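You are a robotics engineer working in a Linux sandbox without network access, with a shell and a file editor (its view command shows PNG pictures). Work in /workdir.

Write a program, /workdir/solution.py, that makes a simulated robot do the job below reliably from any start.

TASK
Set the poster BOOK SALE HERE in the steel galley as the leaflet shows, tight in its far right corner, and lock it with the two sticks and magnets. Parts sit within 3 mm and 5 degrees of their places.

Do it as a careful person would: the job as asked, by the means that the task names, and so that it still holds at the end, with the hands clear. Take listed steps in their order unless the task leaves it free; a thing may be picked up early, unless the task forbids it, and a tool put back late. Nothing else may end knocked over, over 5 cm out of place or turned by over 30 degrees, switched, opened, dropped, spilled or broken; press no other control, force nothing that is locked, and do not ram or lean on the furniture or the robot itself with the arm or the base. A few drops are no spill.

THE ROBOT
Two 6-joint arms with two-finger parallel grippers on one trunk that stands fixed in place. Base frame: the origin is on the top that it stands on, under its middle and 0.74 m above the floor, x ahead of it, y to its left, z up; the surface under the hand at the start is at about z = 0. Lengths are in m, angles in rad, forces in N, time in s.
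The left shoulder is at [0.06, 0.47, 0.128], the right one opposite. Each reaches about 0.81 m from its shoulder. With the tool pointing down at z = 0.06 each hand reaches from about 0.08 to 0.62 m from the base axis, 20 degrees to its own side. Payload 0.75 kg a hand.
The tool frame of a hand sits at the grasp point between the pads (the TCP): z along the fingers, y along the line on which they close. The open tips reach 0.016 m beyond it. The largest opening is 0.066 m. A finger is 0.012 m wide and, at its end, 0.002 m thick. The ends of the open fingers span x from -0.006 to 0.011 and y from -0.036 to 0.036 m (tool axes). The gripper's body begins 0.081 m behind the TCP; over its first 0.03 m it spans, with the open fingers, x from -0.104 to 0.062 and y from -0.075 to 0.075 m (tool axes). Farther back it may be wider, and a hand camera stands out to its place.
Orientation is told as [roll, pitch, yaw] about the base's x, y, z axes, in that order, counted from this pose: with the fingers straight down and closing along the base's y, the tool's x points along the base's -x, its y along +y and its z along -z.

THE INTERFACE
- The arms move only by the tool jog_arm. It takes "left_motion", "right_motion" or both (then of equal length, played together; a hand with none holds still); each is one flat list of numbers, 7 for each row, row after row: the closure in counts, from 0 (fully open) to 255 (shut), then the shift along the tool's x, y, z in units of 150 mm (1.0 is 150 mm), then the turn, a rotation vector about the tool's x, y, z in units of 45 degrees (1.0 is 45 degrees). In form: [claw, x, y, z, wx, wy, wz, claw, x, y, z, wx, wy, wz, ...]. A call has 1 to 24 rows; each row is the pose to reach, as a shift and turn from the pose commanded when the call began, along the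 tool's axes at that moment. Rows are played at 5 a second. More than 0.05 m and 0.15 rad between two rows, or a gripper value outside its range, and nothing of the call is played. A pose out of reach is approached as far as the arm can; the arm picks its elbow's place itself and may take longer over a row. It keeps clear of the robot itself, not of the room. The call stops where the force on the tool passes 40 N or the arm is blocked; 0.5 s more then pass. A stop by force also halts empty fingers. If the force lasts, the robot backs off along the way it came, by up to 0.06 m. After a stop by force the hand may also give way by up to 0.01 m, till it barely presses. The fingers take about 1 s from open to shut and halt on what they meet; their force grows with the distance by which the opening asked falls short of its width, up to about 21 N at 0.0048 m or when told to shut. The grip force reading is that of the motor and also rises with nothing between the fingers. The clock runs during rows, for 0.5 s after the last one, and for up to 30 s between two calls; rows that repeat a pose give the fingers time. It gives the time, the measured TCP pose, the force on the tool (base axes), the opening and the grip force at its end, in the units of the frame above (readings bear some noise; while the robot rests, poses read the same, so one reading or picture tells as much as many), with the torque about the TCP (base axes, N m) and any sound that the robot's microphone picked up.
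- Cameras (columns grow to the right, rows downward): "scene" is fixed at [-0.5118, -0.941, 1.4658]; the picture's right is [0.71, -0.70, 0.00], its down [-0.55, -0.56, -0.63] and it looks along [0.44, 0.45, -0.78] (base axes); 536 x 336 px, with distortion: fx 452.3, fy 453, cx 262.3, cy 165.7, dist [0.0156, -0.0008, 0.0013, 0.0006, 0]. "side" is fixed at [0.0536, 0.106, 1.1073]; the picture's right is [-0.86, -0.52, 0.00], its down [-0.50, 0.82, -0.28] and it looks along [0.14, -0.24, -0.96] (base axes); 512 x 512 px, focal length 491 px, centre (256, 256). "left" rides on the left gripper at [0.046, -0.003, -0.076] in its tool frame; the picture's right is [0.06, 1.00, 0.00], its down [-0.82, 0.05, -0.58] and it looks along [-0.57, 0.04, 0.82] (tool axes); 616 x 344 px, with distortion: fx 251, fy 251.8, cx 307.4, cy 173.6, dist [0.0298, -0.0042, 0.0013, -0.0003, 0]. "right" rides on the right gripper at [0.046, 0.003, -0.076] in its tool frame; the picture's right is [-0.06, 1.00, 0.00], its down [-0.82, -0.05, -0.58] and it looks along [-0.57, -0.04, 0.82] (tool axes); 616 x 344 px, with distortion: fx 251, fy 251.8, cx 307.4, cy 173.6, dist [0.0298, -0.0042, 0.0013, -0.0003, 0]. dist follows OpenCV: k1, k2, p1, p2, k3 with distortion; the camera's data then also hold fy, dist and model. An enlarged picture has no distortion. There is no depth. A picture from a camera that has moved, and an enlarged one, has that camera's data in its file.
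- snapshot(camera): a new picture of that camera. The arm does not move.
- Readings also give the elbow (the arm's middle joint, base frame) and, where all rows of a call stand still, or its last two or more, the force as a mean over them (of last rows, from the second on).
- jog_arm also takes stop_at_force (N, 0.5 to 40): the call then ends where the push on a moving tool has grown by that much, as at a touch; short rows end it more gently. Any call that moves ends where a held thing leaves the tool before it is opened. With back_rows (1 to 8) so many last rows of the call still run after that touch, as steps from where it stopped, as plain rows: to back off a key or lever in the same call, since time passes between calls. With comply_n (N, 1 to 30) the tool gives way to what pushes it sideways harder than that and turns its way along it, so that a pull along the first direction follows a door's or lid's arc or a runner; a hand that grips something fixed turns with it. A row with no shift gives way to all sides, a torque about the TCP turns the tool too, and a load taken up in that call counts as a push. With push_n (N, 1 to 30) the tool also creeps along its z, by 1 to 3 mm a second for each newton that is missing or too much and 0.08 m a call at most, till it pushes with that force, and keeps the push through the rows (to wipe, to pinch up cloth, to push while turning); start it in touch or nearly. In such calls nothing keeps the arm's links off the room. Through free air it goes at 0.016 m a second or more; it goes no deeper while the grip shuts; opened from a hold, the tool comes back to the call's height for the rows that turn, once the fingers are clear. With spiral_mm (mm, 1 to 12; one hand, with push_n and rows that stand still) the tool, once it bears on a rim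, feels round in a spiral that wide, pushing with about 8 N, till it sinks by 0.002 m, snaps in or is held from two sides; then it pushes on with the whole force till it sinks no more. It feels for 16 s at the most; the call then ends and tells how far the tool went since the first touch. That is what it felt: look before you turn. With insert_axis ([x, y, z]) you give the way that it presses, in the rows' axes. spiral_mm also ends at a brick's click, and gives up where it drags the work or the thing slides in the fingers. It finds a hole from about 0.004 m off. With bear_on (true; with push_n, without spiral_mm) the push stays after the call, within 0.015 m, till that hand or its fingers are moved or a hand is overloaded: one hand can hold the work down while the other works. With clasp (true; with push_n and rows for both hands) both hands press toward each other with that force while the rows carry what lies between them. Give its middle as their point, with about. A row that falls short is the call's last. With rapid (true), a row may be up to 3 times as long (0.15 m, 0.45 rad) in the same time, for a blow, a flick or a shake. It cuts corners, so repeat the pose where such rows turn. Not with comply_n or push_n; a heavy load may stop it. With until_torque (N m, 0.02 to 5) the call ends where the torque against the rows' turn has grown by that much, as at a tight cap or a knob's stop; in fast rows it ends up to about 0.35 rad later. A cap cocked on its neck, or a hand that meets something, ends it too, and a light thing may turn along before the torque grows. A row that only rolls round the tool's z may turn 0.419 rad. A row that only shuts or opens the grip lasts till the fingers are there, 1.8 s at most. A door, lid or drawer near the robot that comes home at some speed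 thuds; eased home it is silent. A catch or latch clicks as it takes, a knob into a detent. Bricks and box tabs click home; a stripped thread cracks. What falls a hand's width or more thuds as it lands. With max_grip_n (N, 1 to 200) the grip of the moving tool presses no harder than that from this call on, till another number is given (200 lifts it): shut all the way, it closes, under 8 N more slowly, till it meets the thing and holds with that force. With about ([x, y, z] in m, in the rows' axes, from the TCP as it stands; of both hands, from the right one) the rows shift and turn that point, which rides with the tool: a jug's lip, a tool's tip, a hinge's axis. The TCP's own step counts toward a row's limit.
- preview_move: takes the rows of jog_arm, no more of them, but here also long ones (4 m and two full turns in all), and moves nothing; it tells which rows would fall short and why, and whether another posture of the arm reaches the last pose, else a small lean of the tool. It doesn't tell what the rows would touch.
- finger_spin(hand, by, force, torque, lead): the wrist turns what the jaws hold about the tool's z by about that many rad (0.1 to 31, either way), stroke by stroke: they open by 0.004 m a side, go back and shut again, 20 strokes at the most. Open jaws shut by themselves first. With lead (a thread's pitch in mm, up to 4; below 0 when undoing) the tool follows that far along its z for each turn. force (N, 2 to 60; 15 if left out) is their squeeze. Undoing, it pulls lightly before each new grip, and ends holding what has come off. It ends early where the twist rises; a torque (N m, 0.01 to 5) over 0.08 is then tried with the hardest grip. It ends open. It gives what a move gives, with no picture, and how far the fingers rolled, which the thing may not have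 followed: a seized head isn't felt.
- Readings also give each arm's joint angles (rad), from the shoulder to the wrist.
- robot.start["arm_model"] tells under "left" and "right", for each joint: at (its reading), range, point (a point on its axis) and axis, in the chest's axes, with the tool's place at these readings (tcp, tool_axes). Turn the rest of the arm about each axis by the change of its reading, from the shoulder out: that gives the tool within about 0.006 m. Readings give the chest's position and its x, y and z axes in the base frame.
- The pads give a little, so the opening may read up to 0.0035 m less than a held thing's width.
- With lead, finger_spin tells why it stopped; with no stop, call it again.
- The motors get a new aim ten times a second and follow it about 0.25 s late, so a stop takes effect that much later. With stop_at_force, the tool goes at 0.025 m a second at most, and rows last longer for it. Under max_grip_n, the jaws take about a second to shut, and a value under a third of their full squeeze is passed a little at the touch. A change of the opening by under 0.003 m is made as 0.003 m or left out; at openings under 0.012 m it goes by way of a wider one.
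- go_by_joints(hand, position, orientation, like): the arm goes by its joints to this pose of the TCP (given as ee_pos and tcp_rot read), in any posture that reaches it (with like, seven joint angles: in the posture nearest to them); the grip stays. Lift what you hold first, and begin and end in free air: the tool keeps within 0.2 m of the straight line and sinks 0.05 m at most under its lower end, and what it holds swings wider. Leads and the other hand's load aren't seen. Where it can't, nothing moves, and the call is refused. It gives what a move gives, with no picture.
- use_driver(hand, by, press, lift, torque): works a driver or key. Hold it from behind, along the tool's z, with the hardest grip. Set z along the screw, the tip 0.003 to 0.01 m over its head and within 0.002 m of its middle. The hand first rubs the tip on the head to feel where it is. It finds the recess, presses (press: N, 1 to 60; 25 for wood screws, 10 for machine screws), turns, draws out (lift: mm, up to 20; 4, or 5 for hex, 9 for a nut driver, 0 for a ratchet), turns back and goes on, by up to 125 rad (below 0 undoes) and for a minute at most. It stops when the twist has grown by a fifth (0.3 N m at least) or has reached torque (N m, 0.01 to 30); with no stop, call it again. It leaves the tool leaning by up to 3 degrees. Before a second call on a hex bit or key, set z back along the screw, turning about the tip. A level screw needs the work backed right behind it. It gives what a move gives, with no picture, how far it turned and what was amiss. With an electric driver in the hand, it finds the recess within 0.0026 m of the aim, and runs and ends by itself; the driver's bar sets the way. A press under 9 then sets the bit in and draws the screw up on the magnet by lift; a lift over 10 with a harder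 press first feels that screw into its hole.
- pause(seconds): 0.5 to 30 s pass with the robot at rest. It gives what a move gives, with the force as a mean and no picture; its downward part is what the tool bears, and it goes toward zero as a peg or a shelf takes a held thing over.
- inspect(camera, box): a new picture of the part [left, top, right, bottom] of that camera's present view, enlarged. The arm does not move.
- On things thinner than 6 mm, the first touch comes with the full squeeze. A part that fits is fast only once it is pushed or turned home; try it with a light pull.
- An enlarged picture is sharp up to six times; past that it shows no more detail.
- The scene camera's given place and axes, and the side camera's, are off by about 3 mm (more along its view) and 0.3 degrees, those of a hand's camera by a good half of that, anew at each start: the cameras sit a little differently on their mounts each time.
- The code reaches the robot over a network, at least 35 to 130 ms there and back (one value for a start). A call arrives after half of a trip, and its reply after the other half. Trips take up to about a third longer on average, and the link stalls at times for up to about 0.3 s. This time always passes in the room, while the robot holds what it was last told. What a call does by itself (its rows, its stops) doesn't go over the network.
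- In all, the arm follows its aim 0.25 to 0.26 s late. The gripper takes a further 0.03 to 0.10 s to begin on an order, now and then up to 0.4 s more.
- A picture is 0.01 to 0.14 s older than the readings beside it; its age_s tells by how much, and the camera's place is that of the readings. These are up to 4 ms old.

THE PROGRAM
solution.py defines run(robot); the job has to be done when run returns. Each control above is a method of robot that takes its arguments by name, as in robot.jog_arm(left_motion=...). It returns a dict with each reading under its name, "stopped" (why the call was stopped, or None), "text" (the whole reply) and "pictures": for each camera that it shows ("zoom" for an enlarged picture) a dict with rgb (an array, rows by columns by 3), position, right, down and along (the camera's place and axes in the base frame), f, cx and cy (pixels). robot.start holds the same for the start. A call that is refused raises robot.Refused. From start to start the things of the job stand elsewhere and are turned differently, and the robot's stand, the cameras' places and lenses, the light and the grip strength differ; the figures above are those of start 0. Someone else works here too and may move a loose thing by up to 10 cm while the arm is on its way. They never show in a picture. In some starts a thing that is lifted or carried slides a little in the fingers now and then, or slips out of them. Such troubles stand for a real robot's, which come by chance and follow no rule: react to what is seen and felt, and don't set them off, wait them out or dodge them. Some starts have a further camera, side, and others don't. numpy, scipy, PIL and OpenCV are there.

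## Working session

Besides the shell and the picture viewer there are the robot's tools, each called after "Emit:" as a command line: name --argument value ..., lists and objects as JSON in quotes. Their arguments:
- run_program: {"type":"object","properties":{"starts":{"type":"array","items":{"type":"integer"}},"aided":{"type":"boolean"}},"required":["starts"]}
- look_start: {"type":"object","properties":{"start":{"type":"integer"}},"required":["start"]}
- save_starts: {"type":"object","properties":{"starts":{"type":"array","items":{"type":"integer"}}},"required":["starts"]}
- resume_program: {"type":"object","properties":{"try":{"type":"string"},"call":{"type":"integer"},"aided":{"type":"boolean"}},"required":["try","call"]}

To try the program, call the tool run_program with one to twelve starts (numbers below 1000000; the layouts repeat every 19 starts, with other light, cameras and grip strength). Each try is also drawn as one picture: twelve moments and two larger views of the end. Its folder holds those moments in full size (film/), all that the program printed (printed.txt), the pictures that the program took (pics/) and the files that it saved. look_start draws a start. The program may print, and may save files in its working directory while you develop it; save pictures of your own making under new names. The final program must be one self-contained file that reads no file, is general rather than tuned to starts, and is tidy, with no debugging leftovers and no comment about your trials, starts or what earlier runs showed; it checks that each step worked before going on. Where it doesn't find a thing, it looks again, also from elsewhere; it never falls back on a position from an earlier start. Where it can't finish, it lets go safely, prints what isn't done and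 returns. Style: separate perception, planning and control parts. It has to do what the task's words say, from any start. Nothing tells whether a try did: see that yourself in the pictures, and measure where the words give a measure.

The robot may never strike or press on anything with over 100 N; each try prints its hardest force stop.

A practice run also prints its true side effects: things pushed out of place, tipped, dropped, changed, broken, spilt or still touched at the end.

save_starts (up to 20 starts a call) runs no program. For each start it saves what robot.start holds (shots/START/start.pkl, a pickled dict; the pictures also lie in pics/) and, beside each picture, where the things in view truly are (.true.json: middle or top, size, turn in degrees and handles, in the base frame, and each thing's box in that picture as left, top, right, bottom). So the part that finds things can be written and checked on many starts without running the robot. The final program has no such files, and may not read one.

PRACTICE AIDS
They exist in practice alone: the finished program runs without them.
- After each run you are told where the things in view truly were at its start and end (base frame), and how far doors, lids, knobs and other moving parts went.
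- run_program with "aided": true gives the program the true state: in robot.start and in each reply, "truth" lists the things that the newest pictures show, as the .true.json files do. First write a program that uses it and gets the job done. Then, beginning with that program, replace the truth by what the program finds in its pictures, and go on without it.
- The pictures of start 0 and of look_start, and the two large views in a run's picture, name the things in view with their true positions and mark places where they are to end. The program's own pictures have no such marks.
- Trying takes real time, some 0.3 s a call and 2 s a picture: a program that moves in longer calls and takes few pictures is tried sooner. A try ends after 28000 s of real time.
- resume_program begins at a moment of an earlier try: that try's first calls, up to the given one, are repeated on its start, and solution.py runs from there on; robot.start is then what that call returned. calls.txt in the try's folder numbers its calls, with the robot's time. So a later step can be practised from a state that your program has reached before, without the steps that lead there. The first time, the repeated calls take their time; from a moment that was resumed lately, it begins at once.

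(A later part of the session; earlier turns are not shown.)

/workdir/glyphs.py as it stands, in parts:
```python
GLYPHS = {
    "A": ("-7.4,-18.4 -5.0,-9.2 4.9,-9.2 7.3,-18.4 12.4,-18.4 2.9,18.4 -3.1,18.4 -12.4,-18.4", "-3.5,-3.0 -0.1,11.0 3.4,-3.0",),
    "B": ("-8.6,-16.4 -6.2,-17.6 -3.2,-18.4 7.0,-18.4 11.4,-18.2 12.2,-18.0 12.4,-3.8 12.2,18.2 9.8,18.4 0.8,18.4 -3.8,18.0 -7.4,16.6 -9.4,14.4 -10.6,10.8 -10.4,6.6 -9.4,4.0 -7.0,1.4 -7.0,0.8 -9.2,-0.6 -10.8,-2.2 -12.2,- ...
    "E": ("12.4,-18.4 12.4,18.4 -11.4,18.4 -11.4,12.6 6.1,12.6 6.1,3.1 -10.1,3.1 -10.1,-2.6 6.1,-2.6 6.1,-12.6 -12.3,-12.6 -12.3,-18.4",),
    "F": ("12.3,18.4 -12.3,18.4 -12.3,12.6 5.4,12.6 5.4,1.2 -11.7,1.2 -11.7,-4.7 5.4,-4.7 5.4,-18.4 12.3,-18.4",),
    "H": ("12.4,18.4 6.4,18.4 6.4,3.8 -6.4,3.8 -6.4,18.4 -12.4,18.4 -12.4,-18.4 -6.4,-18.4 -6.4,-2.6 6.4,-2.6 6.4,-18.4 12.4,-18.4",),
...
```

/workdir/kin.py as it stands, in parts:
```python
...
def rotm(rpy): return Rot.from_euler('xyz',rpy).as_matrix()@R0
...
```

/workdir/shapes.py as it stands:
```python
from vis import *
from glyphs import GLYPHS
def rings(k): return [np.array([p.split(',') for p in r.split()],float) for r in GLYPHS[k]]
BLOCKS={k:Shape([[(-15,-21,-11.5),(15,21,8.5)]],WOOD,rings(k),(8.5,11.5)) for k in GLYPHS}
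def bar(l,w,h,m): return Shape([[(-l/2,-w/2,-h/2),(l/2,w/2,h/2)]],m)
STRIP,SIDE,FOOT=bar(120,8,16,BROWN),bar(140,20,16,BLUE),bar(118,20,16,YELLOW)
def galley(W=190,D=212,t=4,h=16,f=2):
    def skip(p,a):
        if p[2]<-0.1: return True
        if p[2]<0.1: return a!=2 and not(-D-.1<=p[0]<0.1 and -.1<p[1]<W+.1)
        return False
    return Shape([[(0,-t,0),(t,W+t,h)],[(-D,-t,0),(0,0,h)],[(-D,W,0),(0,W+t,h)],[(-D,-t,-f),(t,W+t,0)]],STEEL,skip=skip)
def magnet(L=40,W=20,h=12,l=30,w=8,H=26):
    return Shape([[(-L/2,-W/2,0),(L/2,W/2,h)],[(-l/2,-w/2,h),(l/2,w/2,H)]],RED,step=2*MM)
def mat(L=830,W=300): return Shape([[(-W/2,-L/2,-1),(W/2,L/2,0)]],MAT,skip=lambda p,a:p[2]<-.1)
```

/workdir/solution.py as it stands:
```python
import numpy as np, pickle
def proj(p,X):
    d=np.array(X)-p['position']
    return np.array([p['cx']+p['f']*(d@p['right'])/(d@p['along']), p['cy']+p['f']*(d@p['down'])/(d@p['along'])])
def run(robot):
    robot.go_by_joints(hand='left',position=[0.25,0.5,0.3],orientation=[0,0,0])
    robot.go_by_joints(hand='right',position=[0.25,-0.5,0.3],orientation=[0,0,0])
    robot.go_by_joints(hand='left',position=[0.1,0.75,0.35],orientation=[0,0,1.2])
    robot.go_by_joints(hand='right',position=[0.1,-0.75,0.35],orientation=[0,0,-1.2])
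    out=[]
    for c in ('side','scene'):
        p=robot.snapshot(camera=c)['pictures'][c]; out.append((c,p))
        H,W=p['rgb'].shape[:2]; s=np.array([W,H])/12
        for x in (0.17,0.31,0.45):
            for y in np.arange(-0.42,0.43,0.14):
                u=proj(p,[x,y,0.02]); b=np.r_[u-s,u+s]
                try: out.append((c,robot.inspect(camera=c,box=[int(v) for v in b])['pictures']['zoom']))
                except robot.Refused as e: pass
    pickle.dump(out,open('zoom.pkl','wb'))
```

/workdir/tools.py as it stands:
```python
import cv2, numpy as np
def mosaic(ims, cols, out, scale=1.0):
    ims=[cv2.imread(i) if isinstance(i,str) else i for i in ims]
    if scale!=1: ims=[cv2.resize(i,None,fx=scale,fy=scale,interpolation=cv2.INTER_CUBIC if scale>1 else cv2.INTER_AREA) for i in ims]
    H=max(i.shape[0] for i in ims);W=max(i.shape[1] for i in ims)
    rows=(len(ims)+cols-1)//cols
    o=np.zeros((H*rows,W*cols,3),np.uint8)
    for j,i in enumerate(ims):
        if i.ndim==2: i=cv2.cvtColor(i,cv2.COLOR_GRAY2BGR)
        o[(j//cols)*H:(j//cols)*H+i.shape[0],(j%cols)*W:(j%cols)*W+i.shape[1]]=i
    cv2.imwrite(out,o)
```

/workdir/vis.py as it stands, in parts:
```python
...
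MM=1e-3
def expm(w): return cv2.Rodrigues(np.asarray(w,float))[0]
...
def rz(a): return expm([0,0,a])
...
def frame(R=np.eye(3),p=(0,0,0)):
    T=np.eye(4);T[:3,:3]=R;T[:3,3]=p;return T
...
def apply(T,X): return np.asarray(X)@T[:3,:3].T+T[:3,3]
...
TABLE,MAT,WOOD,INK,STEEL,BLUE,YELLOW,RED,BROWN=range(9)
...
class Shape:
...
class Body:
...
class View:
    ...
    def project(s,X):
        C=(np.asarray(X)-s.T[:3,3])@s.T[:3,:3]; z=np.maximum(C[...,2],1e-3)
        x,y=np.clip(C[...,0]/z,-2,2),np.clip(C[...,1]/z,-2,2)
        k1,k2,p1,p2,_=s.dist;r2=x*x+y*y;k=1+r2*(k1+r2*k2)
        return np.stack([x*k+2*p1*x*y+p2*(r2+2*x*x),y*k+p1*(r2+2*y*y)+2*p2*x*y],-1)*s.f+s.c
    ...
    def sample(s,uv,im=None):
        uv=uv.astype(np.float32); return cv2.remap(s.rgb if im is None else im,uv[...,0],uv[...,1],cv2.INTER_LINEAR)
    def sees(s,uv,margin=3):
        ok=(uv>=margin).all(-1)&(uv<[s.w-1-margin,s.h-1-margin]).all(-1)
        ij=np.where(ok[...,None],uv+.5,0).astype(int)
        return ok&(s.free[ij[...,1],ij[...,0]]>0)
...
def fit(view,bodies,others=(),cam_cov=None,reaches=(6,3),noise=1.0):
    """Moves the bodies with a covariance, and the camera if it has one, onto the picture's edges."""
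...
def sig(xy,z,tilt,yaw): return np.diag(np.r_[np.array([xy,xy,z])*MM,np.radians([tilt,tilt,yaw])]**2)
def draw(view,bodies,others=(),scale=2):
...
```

View /workdir/tmp/a.png

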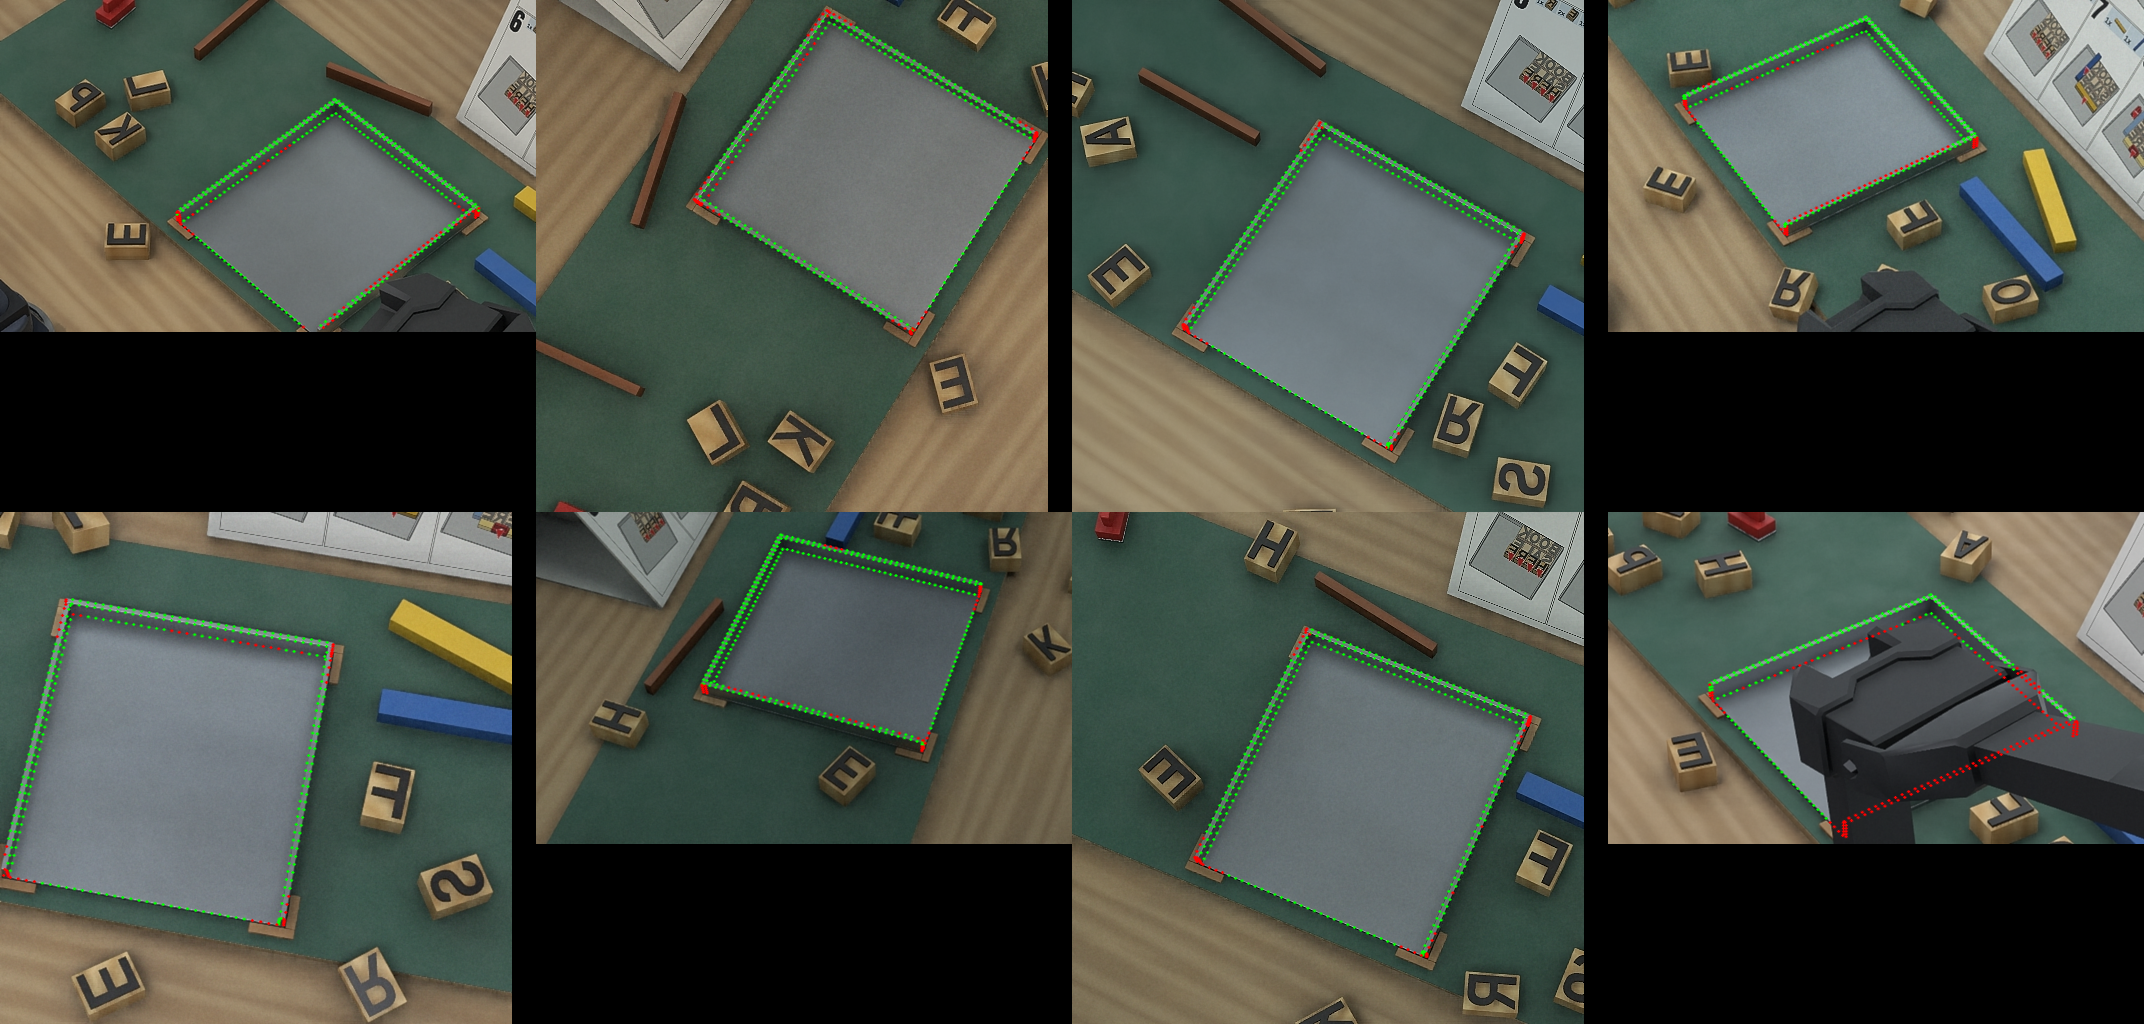

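View /workdir/tmp/b.png

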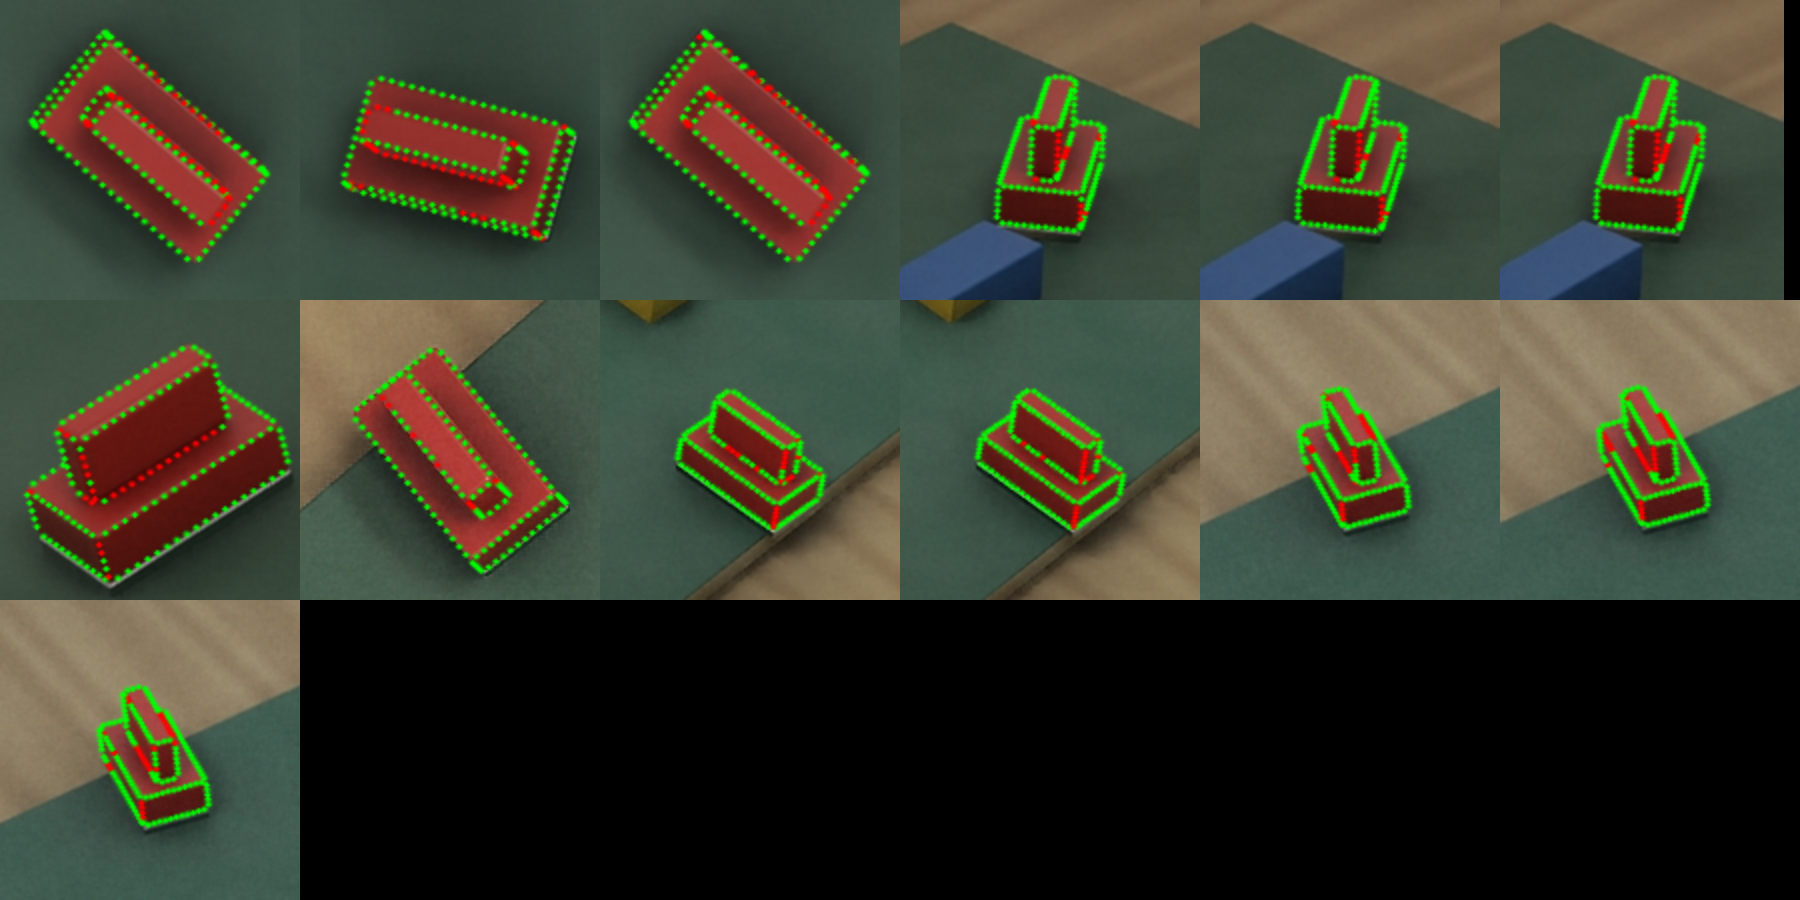

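```bash
cd /workdir; cp runs/005_start0/solution.py collect.py; sed '/^def run/,$d' collect.py > base.py; cp base.py solution.py; cat >> solution.py <<'EOF'
import os,socket
def run(robot):
    print(os.cpu_count(),socket.gethostname(),os.getcwd())
    log=[];t0=time.time()
    L=A(robot,'left',log);Rr=A(robot,'right',log)
    L.go([0.25,0.45,0.3],[0,0,0]); Rr.go([0.25,-0.45,0.3],[0,0,0])
    side=robot.start['pictures']['side']; zs=[]
    for roll in (0,90):
        R=ori(70,88)@expm([0,0,np.radians(roll)])
        Rr.go([0.3,0.0,0.2],rpy(R))
        u=np.array(proj(side,np.array([0.3,0,0.2])-0.04*R[:,2]))
        zs.append((log[-1],robot.inspect(camera='side',box=[int(v) for v in np.r_[u-55,u+55]])['pictures']['zoom']))
    Rr.go([0.3,-0.3,0.25],[0,0,0])
    for a,sg in ((Rr,-1),(L,1)):
        a.jog([0.17,sg*0.15,0.08],ori(-sg*90,-10))
        for c in (0,60,100,140,180,220,255):
            a.claw=c; a.jog(a.p,hold=3); a.snap()
            if c in (0,255): zs.append((log[-1],robot.inspect(camera=a.h,box=[190,80,430,200])['pictures']['zoom']))
        a.claw=0; a.jog([0.3,sg*0.4,0.2],ori(0,0))
    rng=np.random.default_rng(0)
    for a,sg in ((Rr,-1),(L,1)):
        for r in (0.15,0.25,0.35,0.45,0.55,0.62):
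            lean=max(0,(r-0.5)*250); az=-sg*0.5
            a.jog([0.06+r*np.cos(az),sg*0.47+r*np.sin(az),0.13] if r<0.45 else [0.06+r*np.cos(2*az),sg*0.47+r*np.sin(2*az),0.13],ori(np.degrees(az),lean),hold=1)
            q=a.k.ik(a.p,a.R,np.array(log[-1]['r'][a.h+'_joint angles'])[J])
            for k in range(3):
                d=rng.choice([-1,1],6)*np.array([.02,.04,.04,.03,.03,.03])
                for s in (1,-1):
                    p,R=a.k.fk(q+s*d); a.jog(p,R,step=0.01)
        a.jog([0.3,sg*0.4,0.2],ori(0,0))
    pickle.dump((log,robot.start['arm_model'],zs),open('log.pkl','wb'))
    print(time.time()-t0)
EOF
```

```text
(no output)
```

Emit:
run_program --starts '[14,10]' --aided true

```text
start 14: the program ran to its end; ended at 182 s after 129 calls; force stops 0; side effects: none; picture: runs/007_start14/film.png
truly, at the start (base frame, m): letter b block middle [0.199, -0.431, 0.018], turned -83.0 degrees; letter o block middle [0.227, 0.363, 0.021], turned 102.0 degrees; letter o block middle [0.444, -0.45, 0.021], turned 113.0 degrees; letter k block middle [0.169, 0.224, 0.012], turned 90.0 degrees; thin spacing strip middle [0.405, 0.165, 0.017], turned -90.0 degrees; letter s block middle [0.255, -0.197, 0.021], turned 165.0 degrees; letter a block middle [0.453, 0.233, 0.021], turned 1.0 degrees; letter l block middle [0.337, 0.206, 0.021], turned 161.0 degrees; letter e block middle [0.2, 0.142, 0.017], turned -2.0 degrees; thin spacing strip middle [0.48, 0.123, 0.017], turned -23.0 degrees; letter h block middle [0.337, 0.104, 0.021], turned 100.0 degrees; letter e block middle [0.191, -0.349, 0.017], turned 45.0 degrees; letter r block middle [0.176, -0.286, 0.012], turned -54.0 degrees; letter e block middle [0.299, -0.26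, 0.021], turned -143.0 degrees; long side stick middle [0.405, -0.245, 0.017], turned -90.0 degrees; short foot stick middle [0.46, -0.245, 0.017], turned -90.0 degrees
truly, at the end (base frame, m): letter b block middle [0.199, -0.431, 0.018], turned -83.0 degrees; letter o block middle [0.227, 0.363, 0.021], turned 102.0 degrees; letter o block middle [0.444, -0.45, 0.021], turned 113.0 degrees; letter k block middle [0.169, 0.224, 0.012], turned 90.0 degrees; thin spacing strip middle [0.405, 0.165, 0.017], turned -90.0 degrees; letter s block middle [0.255, -0.197, 0.021], turned 165.0 degrees; letter a block middle [0.453, 0.233, 0.021], turned 1.0 degrees; letter l block middle [0.337, 0.206, 0.021], turned 161.0 degrees; letter e block middle [0.2, 0.142, 0.017], turned -2.0 degrees; thin spacing strip middle [0.48, 0.123, 0.017], turned -23.0 degrees; letter h block middle [0.337, 0.104, 0.021], turned 100.0 degrees; letter e block middle [0.191, -0.349, 0.017], turned 45.0 degrees; letter r block middle [0.176, -0.286, 0.012], turned -54.0 degrees; letter e block middle [0.299, -0.26, 0.021], turned -143.0 degrees; long side stick middle [0.405, -0.245, 0.017], turned -90.0 degrees; short foot stick middle [0.46, -0.245, 0.017], turned -90.0 degrees
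2 vm /workdir/runs/007_start14
287.8294813632965

start 10: the program ran to its end; ended at 186 s after 129 calls; force stops 0; side effects: none; picture: runs/007_start10/film.png
truly, at the start (base frame, m): letter b block middle [0.116, -0.2, 0.012], turned 69.0 degrees; letter o block middle [0.233, 0.185, 0.021], turned 48.0 degrees; letter o block middle [0.32, -0.289, 0.021], turned -158.0 degrees; letter k block middle [0.174, 0.33, 0.012], turned 46.0 degrees; thin spacing strip middle [0.427, 0.347, 0.017], turned 19.0 degrees; letter s block middle [0.241, -0.257, 0.021], turned 172.0 degrees; letter a block middle [0.3, 0.354, 0.021], turned -85.0 degrees; letter l block middle [0.348, 0.133, 0.021], turned -65.0 degrees; letter e block middle [0.171, 0.091, 0.012], turned 98.0 degrees; thin spacing strip middle [0.448, 0.213, 0.017], turned -149.0 degrees; letter h block middle [0.487, 0.123, 0.021], turned 7.0 degrees; letter e block middle [0.222, -0.446, 0.021], turned 19.0 degrees; letter r block middle [0.198, -0.191, 0.018], turned 56.0 degrees; letter e block middle [0.284, -0.451, 0.021], turned 17.0 degrees; long side stick middle [0.405, -0.245, 0.017], turned -90.0 degrees; short foot stick middle [0.447, -0.312, 0.017], turned 86.0 degrees
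truly, at the end (base frame, m): letter b block middle [0.116, -0.2, 0.012], turned 69.0 degrees; letter o block middle [0.233, 0.185, 0.021], turned 48.0 degrees; letter o block middle [0.32, -0.289, 0.021], turned -158.0 degrees; letter k block middle [0.174, 0.33, 0.012], turned 46.0 degrees; thin spacing strip middle [0.427, 0.347, 0.017], turned 19.0 degrees; letter a block middle [0.3, 0.354, 0.021], turned -85.0 degrees; letter l block middle [0.348, 0.133, 0.021], turned -65.0 degrees; letter e block middle [0.171, 0.091, 0.012], turned 98.0 degrees; thin spacing strip middle [0.448, 0.213, 0.017], turned -149.0 degrees; letter h block middle [0.487, 0.123, 0.021], turned 7.0 degrees; letter e block middle [0.222, -0.446, 0.021], turned 19.0 degrees; letter r block middle [0.198, -0.191, 0.018], turned 56.0 degrees; letter e block middle [0.284, -0.451, 0.021], turned 17.0 degrees; long side stick middle [0.405, -0.245, 0.017], turned -90.0 degrees; short foot stick middle [0.447, -0.312, 0.017], turned 86.0 degrees; galley magnet middle [0.502, 0.284, 0.025], turned 98.0 degrees
2 vm /workdir/runs/007_start10
302.4991240501404
```

```bash
cd /workdir; hostname; python3 -c "
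from tools import *
import pickle
log,m,zs=pickle.load(open('runs/007_start14/log.pkl','rb'))
S=[l for l in log if l['kind']=='snap']
print([(l['r'].get(l['hand']+'_finger_gap')) for l in log if l['kind']=='jog'][:10])
ims=[l['r']['pictures'][l['hand']]['rgb'][:,:,::-1] for l in S]
g=lambda i:(255*(i/255.)**0.6).astype(np.uint8)
mosaic([g(i) for i in (ims[0],ims[3],ims[6])]+[g(p['rgb'][:,:,::-1]) for l,p in zs[2:5]],3,'tmp/a.png')
mosaic([p['rgb'][:,:,::-1] for l,p in zs[:2]],2,'tmp/b.png',1.6)
"
```

```text
[0.0661, 0.0661, 0.0502, 0.0399, 0.03, 0.019, 0.0099, 0.0, 0.0661, 0.0661]bash: hostname: command not found
```

View /workdir/tmp/a.png

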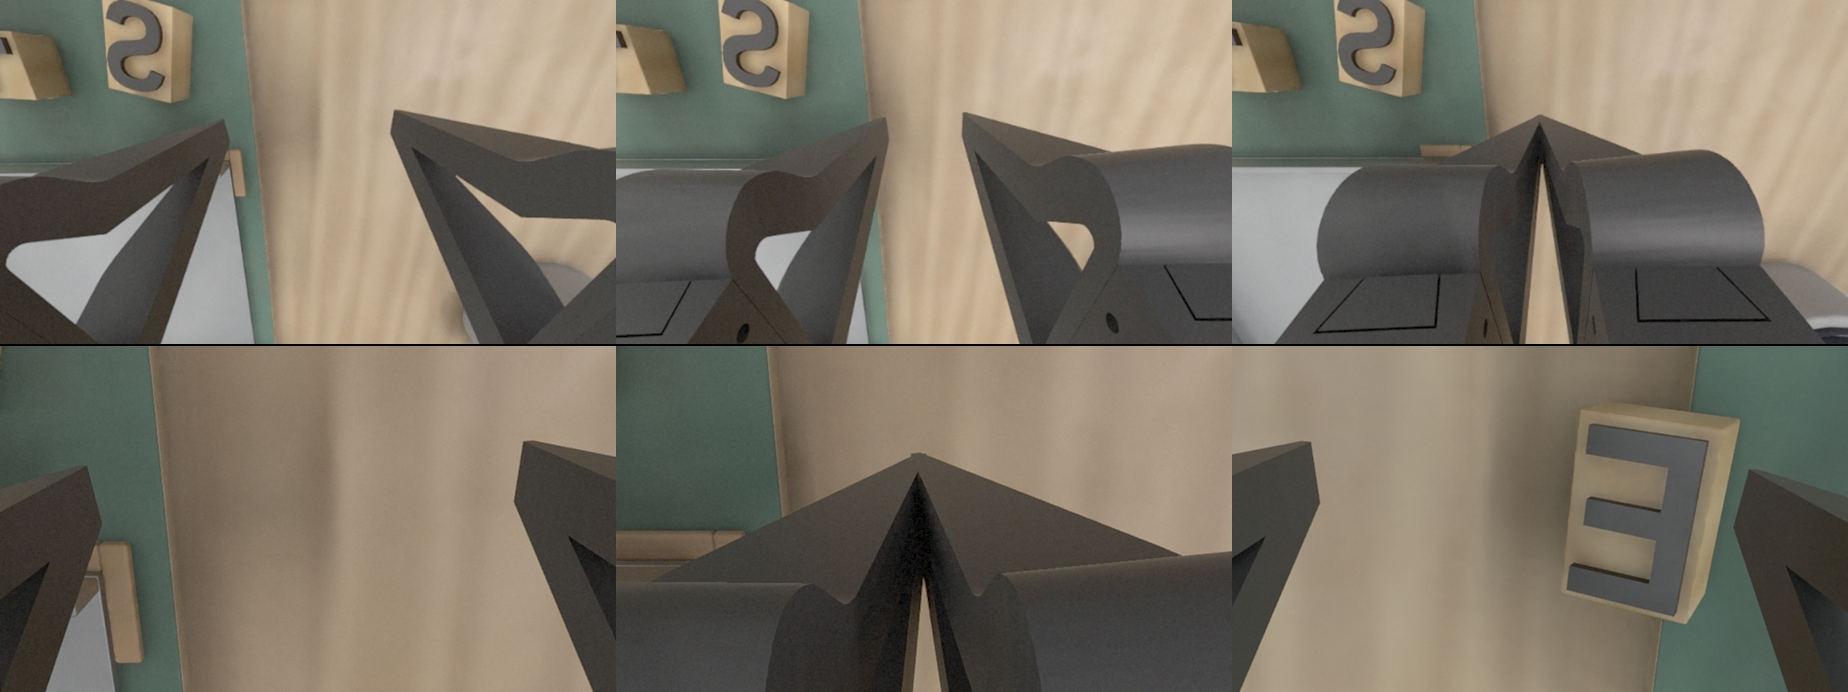

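View /workdir/tmp/b.png

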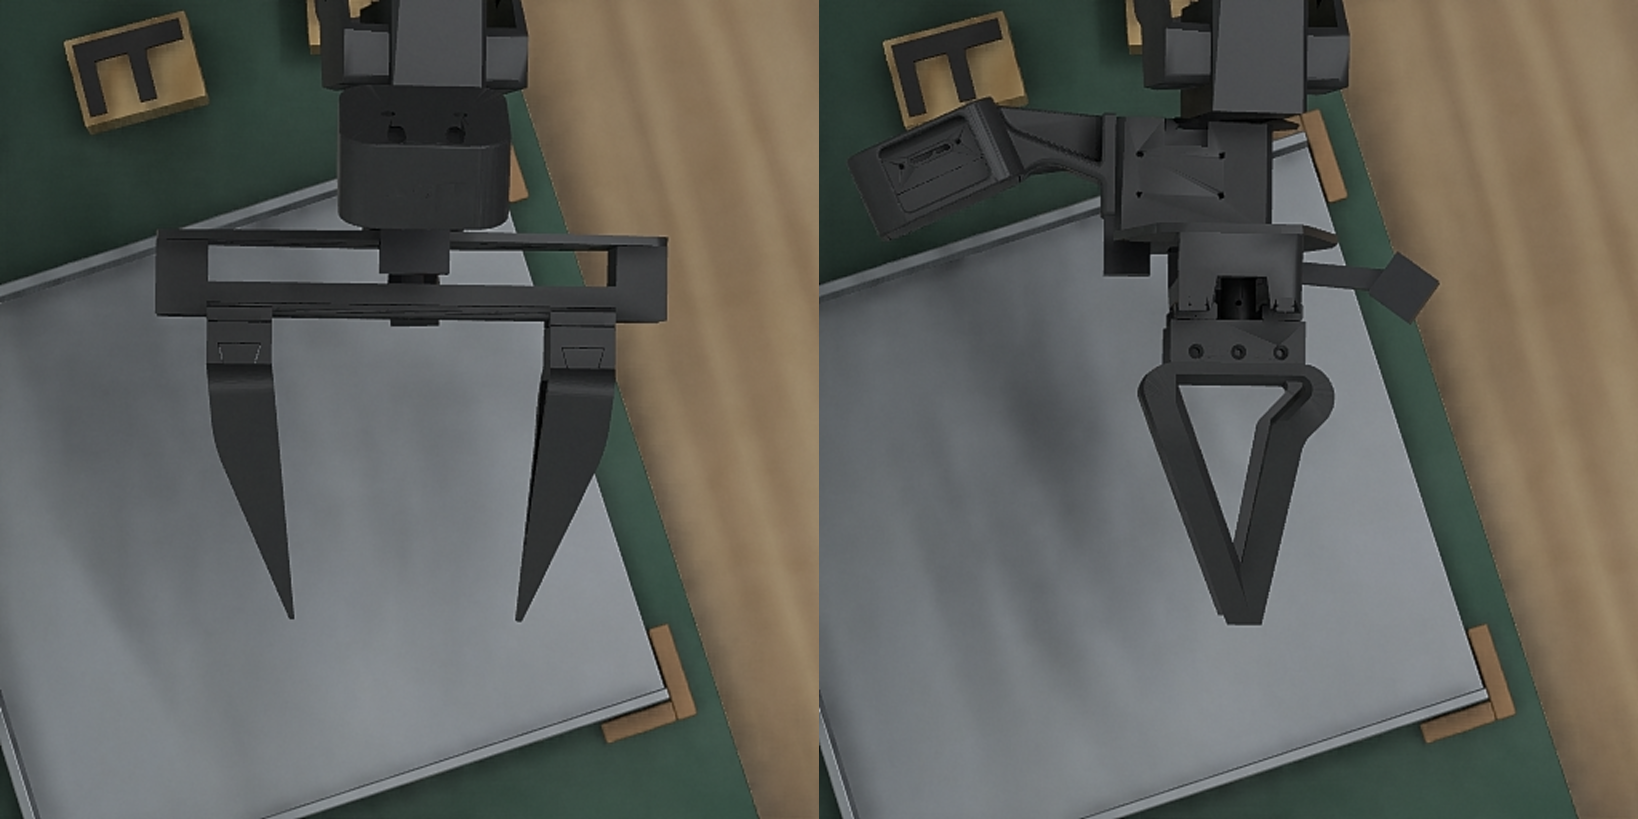

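```bash
cd /workdir
cat >> shapes.py <<'EOF'
GALLEY=galley(192,212,3.5,16); MAGNET=Shape([[(-20,-11,-12.5),(20,11,-1.5)],[(-14.7,-3.7,-1.5),(14.7,3.7,14)]],RED,step=2*MM)
# finger hulls: (x, y outward from the pad, z) in mm of the tool frame
FINGER=[np.array([(x,y,z) for xs,ys,z in part for x in xs for y in ys],float)*MM for part in (
  [((-4,6.5),(0,1.5),16),((-22,19),(4,23),-33),((-25,20),(5,24),-40)],
  [((-25,20),(5,24),-38),((-29,27.5),(5.5,25),-47),((-29,28),(6,25.5),-54),((-24,21),(6,25.5),-61)],
  [((-22,19.5),(6,25.5),-60),((-22,19.5),(6,25.5),-73)])]
def mask_fingers(view,tool,gap,grow=4):
    for part in FINGER:
        for s in (1,-1):
            uv=view.project(apply(tool,(part+[0,gap/2,0])*[1,s,1]))
            hull=cv2.convexHull(uv.round().astype(np.int32)); cv2.fillConvexPoly(view.free,hull,0); cv2.polylines(view.free,[hull],True,0,2*grow+1)
CELL=1.5; HALF=17; TURNS=36
def _templates():
    out=[];masks=[];k=4;n=(2*HALF+1)*k
    def paint(polys,a):
        im=np.zeros((n,n),np.uint8); R=rz(a)[:2,:2]
        cv2.fillPoly(im,[((p@R.T/CELL*k+n/2-.5)*16).round().astype(np.int32) for p in polys],255,shift=4)
        return cv2.resize(im,None,fx=1/k,fy=1/k,interpolation=cv2.INTER_AREA).astype(np.float32)/255
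    for j in range(TURNS):
        a=2*np.pi*j/TURNS; m=paint([np.array([(-14.5,-20.5),(14.5,-20.5),(14.5,20.5),(-14.5,20.5)])],a).ravel(); masks.append(m); row=[]
        for L in GLYPHS:
            t=-cv2.GaussianBlur(paint(rings(L),a),(0,0),0.7).ravel(); t-=(t*m).sum()/m.sum(); row.append(t*m/np.sqrt((t*t*m).sum()))
        out.append(row)
    return np.array(out,np.float32),np.array(masks,np.float32)
TEMPL,TMASK=_templates()
def read_letter(view,plane,slack=5):
    g=np.arange(-HALF-slack,HALF+slack+1)*CELL*MM; u,v=np.meshgrid(g,g)
    uv=view.project(apply(plane,np.stack([u,v,0*u],-1))); P=view.sample(uv); w=P[...,0]-0.6*P[...,2]
    seen=view.sees(uv,1).astype(np.float32)
    win=lambda a:np.lib.stride_tricks.sliding_window_view(a,(2*HALF+1,)*2).reshape(-1,(2*HALF+1)**2)
    if seen.sum()<100: return []
    w=np.where(seen>0,w,w[seen>0].mean()); W=win(w-w.mean()); area=TMASK.sum(1)
    var=(W*W)@TMASK.T-(W@TMASK.T)**2/area
    S=(W@TEMPL.reshape(-1,W.shape[1]).T).reshape(len(W),TURNS,-1)/np.sqrt(var+area*40)[...,None]
    out=[]
    for i,L in enumerate(GLYPHS):
        k,j=np.unravel_index(S[...,i].argmax(),S.shape[:2])
        for j in (j,(j+TURNS//2)%TURNS):
            k=S[:,j,i].argmax(); dv,du=divmod(k,2*slack+1)
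            out.append((S[k,j,i],L,plane@frame(rz(2*np.pi*j/TURNS),((du-slack)*CELL*MM,(dv-slack)*CELL*MM,-10*MM))))
    return sorted(out,key=lambda h:-h[0])
def classes(P):
    P=P+3; C=P/P.sum(-1,keepdims=True); r,g,b=C[...,0],C[...,1],C[...,2]
    return dict(ink=(np.abs(g-(r+b)/2)<0.035)&(r-b<0.07)&(b-r<0.08), wood=(r-b>0.085)&(r-g<0.15)&(b>0.16),
      red=(r-g>0.27)&(g-b<0.05), brown=(r-g>0.115)&(r-g<0.36)&(g-b>0.035), blue=(b-r>0.18), yellow=(b<0.175)&(r-g<0.14)&(g-b>0.18), mat=(g-r>0.05)&(g-b>0.015))
def top_view(view,z,box,cell):
    x,y=np.meshgrid(np.arange(box[0],box[1],cell),np.arange(box[2],box[3],cell),indexing='ij'); X=np.stack([x,y,0*x+z],-1)
    uv=view.project(X); d=X-view.T[:3,3]
    seen=view.sees(uv,1)&(d@view.T[:3,2]>0.02)&(-d[...,2]>0.5*np.linalg.norm(d,axis=-1))
    return X,view.sample(uv),seen
def find_blocks(view,box=(0,0.6,-0.65,0.65),others=()):
    X,P,seen=top_view(view,0.027,box,2*MM); c=classes(P)
    disc=cv2.getStructuringElement(cv2.MORPH_ELLIPSE,(19,19)).astype(np.float32); disc/=disc.sum()
    ink=(c['ink']&seen).astype(np.uint8); wood=(c['wood']&seen).astype(np.uint8)
    ink&=1-cv2.morphologyEx(ink,cv2.MORPH_OPEN,np.ones((9,9),np.uint8))
    a,b=[cv2.filter2D(m.astype(np.float32),-1,disc) for m in (ink,wood)]
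    good=cv2.GaussianBlur(np.minimum(a,1.5*b)+0.3*np.minimum(a+b,1)*(a>0.1),(0,0),2)
    peaks=np.argwhere((good==cv2.dilate(good,np.ones((11,11))))&(good>0.33)&seen)
    found=[]
    for i,j in sorted(peaks,key=lambda k:-good[k[0],k[1]]):
        if any(np.linalg.norm(b.T[:2,3]-X[i,j,:2])<0.02 for b in found): continue
        hyp=read_letter(view,frame(p=X[i,j]),7)
        if not hyp or hyp[0][0]<0.35: continue
        if hyp[0][0]<0.72:
            at=apply(hyp[0][2],[0,0,10*MM])
            for a in np.arange(6)*np.pi/3: hyp+=read_letter(view,frame(expm(0.35*np.array([np.cos(a),np.sin(a),0])),at),3)[:4]
            hyp.sort(key=lambda h:-h[0])
        if hyp[0][0]<0.5: continue
        best=None;tried=[]
        for ncc,L,T in hyp[:4]:
            if ncc<hyp[0][0]-0.12: break
            b=Body(L,BLOCKS[L],T,sig(8,10,12,8)); px=view.f[0]/np.linalg.norm(T[:3,3]-view.T[:3,3])*MM
            r=fit(view,[b],others,reaches=(3+3*px,2+1.5*px,3)); b.score=r.score[0]; b.count=r.count[0]; b.ncc=ncc; b.fitcov=r.cov[0]
            b.final=max([h[0] for h in read_letter(view,b.T@frame(p=(0,0,10*MM)),0) if h[1]==L and h[2][:3,0]@b.T[:3,0]>0.99],default=0)
            if best is None or b.score+b.final>best.score+best.final: best=b
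        if best.score>0.45 and not any(np.linalg.norm(b.T[:2,3]-best.T[:2,3])<0.02 for b in found): found.append(best)
    return found
EOF
cat > dev6.py <<'EOF'
from shapes import *
from dev1 import truth
from kin import rotm
from tools import *
import pickle,time,sys
s=int(sys.argv[1])
log,m,fx=pickle.load(open(f'runs/005_start{s}/log.pkl','rb'))
ims=[];gap=0.066
for l in log:
    h=l['hand']
    if l['kind']!='snap': r=l['r']; continue
    v=View(l['r']['pictures'][h]); mask_fingers(v,frame(rotm(r[h+'_tcp_rot']),r[h+'_ee_pos']),r[h+'_finger_gap'])
    t=time.time(); B=find_blocks(v); t=time.time()-t
    print(f'{t:.2f}',' | '.join(f'{b.name} {b.T[0,3]*1e3:.0f},{b.T[1,3]*1e3:.0f},{b.T[2,3]*1e3:.0f} {b.ncc:.2f} {b.final:.2f} {b.score:.2f}' for b in B))
    ims.append(draw(v,B or [Body('m',mat(),frame(p=(5,5,0)))],scale=1))
mosaic(ims[:4]+ims[6:9]+ims[12:17],3,'tmp/a.png')
EOF
python3 dev6.py 1
```

```text
0.25 K 600,-418,16 0.60 0.00 0.54 | E 184,-326,12 0.92 0.95 0.91 | R 265,-177,12 0.73 0.79 0.85 | O 345,-400,13 0.85 0.87 0.84 | L 577,-214,18 0.64 0.72 0.47 | S 253,-244,12 0.80 0.89 0.90 | E 429,-418,20 0.79 0.76 0.71
0.16 E 429,-423,19 0.90 0.92 0.91 | L 392,-631,15 0.65 0.00 0.67
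0.13 F 342,-195,21 0.86 0.86 0.81 | E 198,-325,17 0.87 0.94 0.90 | R 279,-177,20 0.85 0.91 0.93 | S 266,-244,20 0.81 0.86 0.82 | L 331,-535,20 0.73 0.00 0.45 | E 234,127,14 0.63 0.68 0.74
0.16 E 442,-428,24 0.67 0.76 0.78 | L 581,-169,20 0.63 0.64 0.49 | F 339,-198,21 0.91 0.92 0.88 | L 594,-244,12 0.66 0.66 0.57
0.08 H 354,-217,10 0.53 0.59 0.55
0.08 
0.04 
0.10 B 144,-128,10 0.86 0.89 0.87 | F 341,-198,24 0.86 0.90 0.76
0.06 E 232,119,16 0.79 0.75 0.61
0.13 B 142,-126,5 0.84 0.88 0.85 | F 340,-196,21 0.84 0.87 0.84 | R 277,-178,19 0.80 0.86 0.91 | S 265,-247,19 0.81 0.86 0.79
0.15 E 435,-416,23 0.74 0.81 0.79 | O 345,-400,22 0.81 0.85 0.88
0.25 E 423,-420,19 0.82 0.86 0.74 | F 322,-198,15 0.83 0.86 0.80 | L 583,-299,19 0.58 0.71 0.52 | O 336,-402,14 0.89 0.93 0.94
0.20 K 193,365,20 0.90 0.93 0.89 | P 248,235,26 0.85 0.88 0.78 | E 230,121,28 0.67 0.69 0.70 | L 361,348,21 0.82 0.82 0.73 | P 165,265,9 0.55 0.00 0.47
0.06 L 362,354,21 0.75 0.77 0.98
0.15 P 248,247,10 0.87 0.86 0.80 | E 226,129,23 0.88 0.91 0.86 | K 190,370,14 0.79 0.94 0.78 | A 326,204,18 0.82 0.86 0.72
0.12 H 351,269,16 0.82 0.88 0.83 | A 329,208,18 0.86 0.91 0.87 | L 360,356,14 0.91 0.93 0.83
0.08 
0.08 
0.06 E 234,133,25 0.74 0.80 0.86
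0.10 E 232,130,23 0.83 0.90 0.89 | A 331,207,20 0.87 0.91 0.88
0.15 
0.18 A 331,207,21 0.85 0.90 0.84 | H 352,269,18 0.83 0.85 0.74 | H 254,235,17 0.59 0.58 0.55
0.20 K 193,369,19 0.83 0.93 0.73 | L 360,354,20 0.87 0.89 0.88 | L 382,512,17 0.63 0.00 0.56 | A 330,206,25 0.62 0.66 0.88 | H 351,267,24 0.63 0.67 0.87
0.15 H 356,258,19 0.85 0.88 0.72 | A 332,199,27 0.88 0.89 0.83 | L 365,347,21 0.86 0.87 0.56
```

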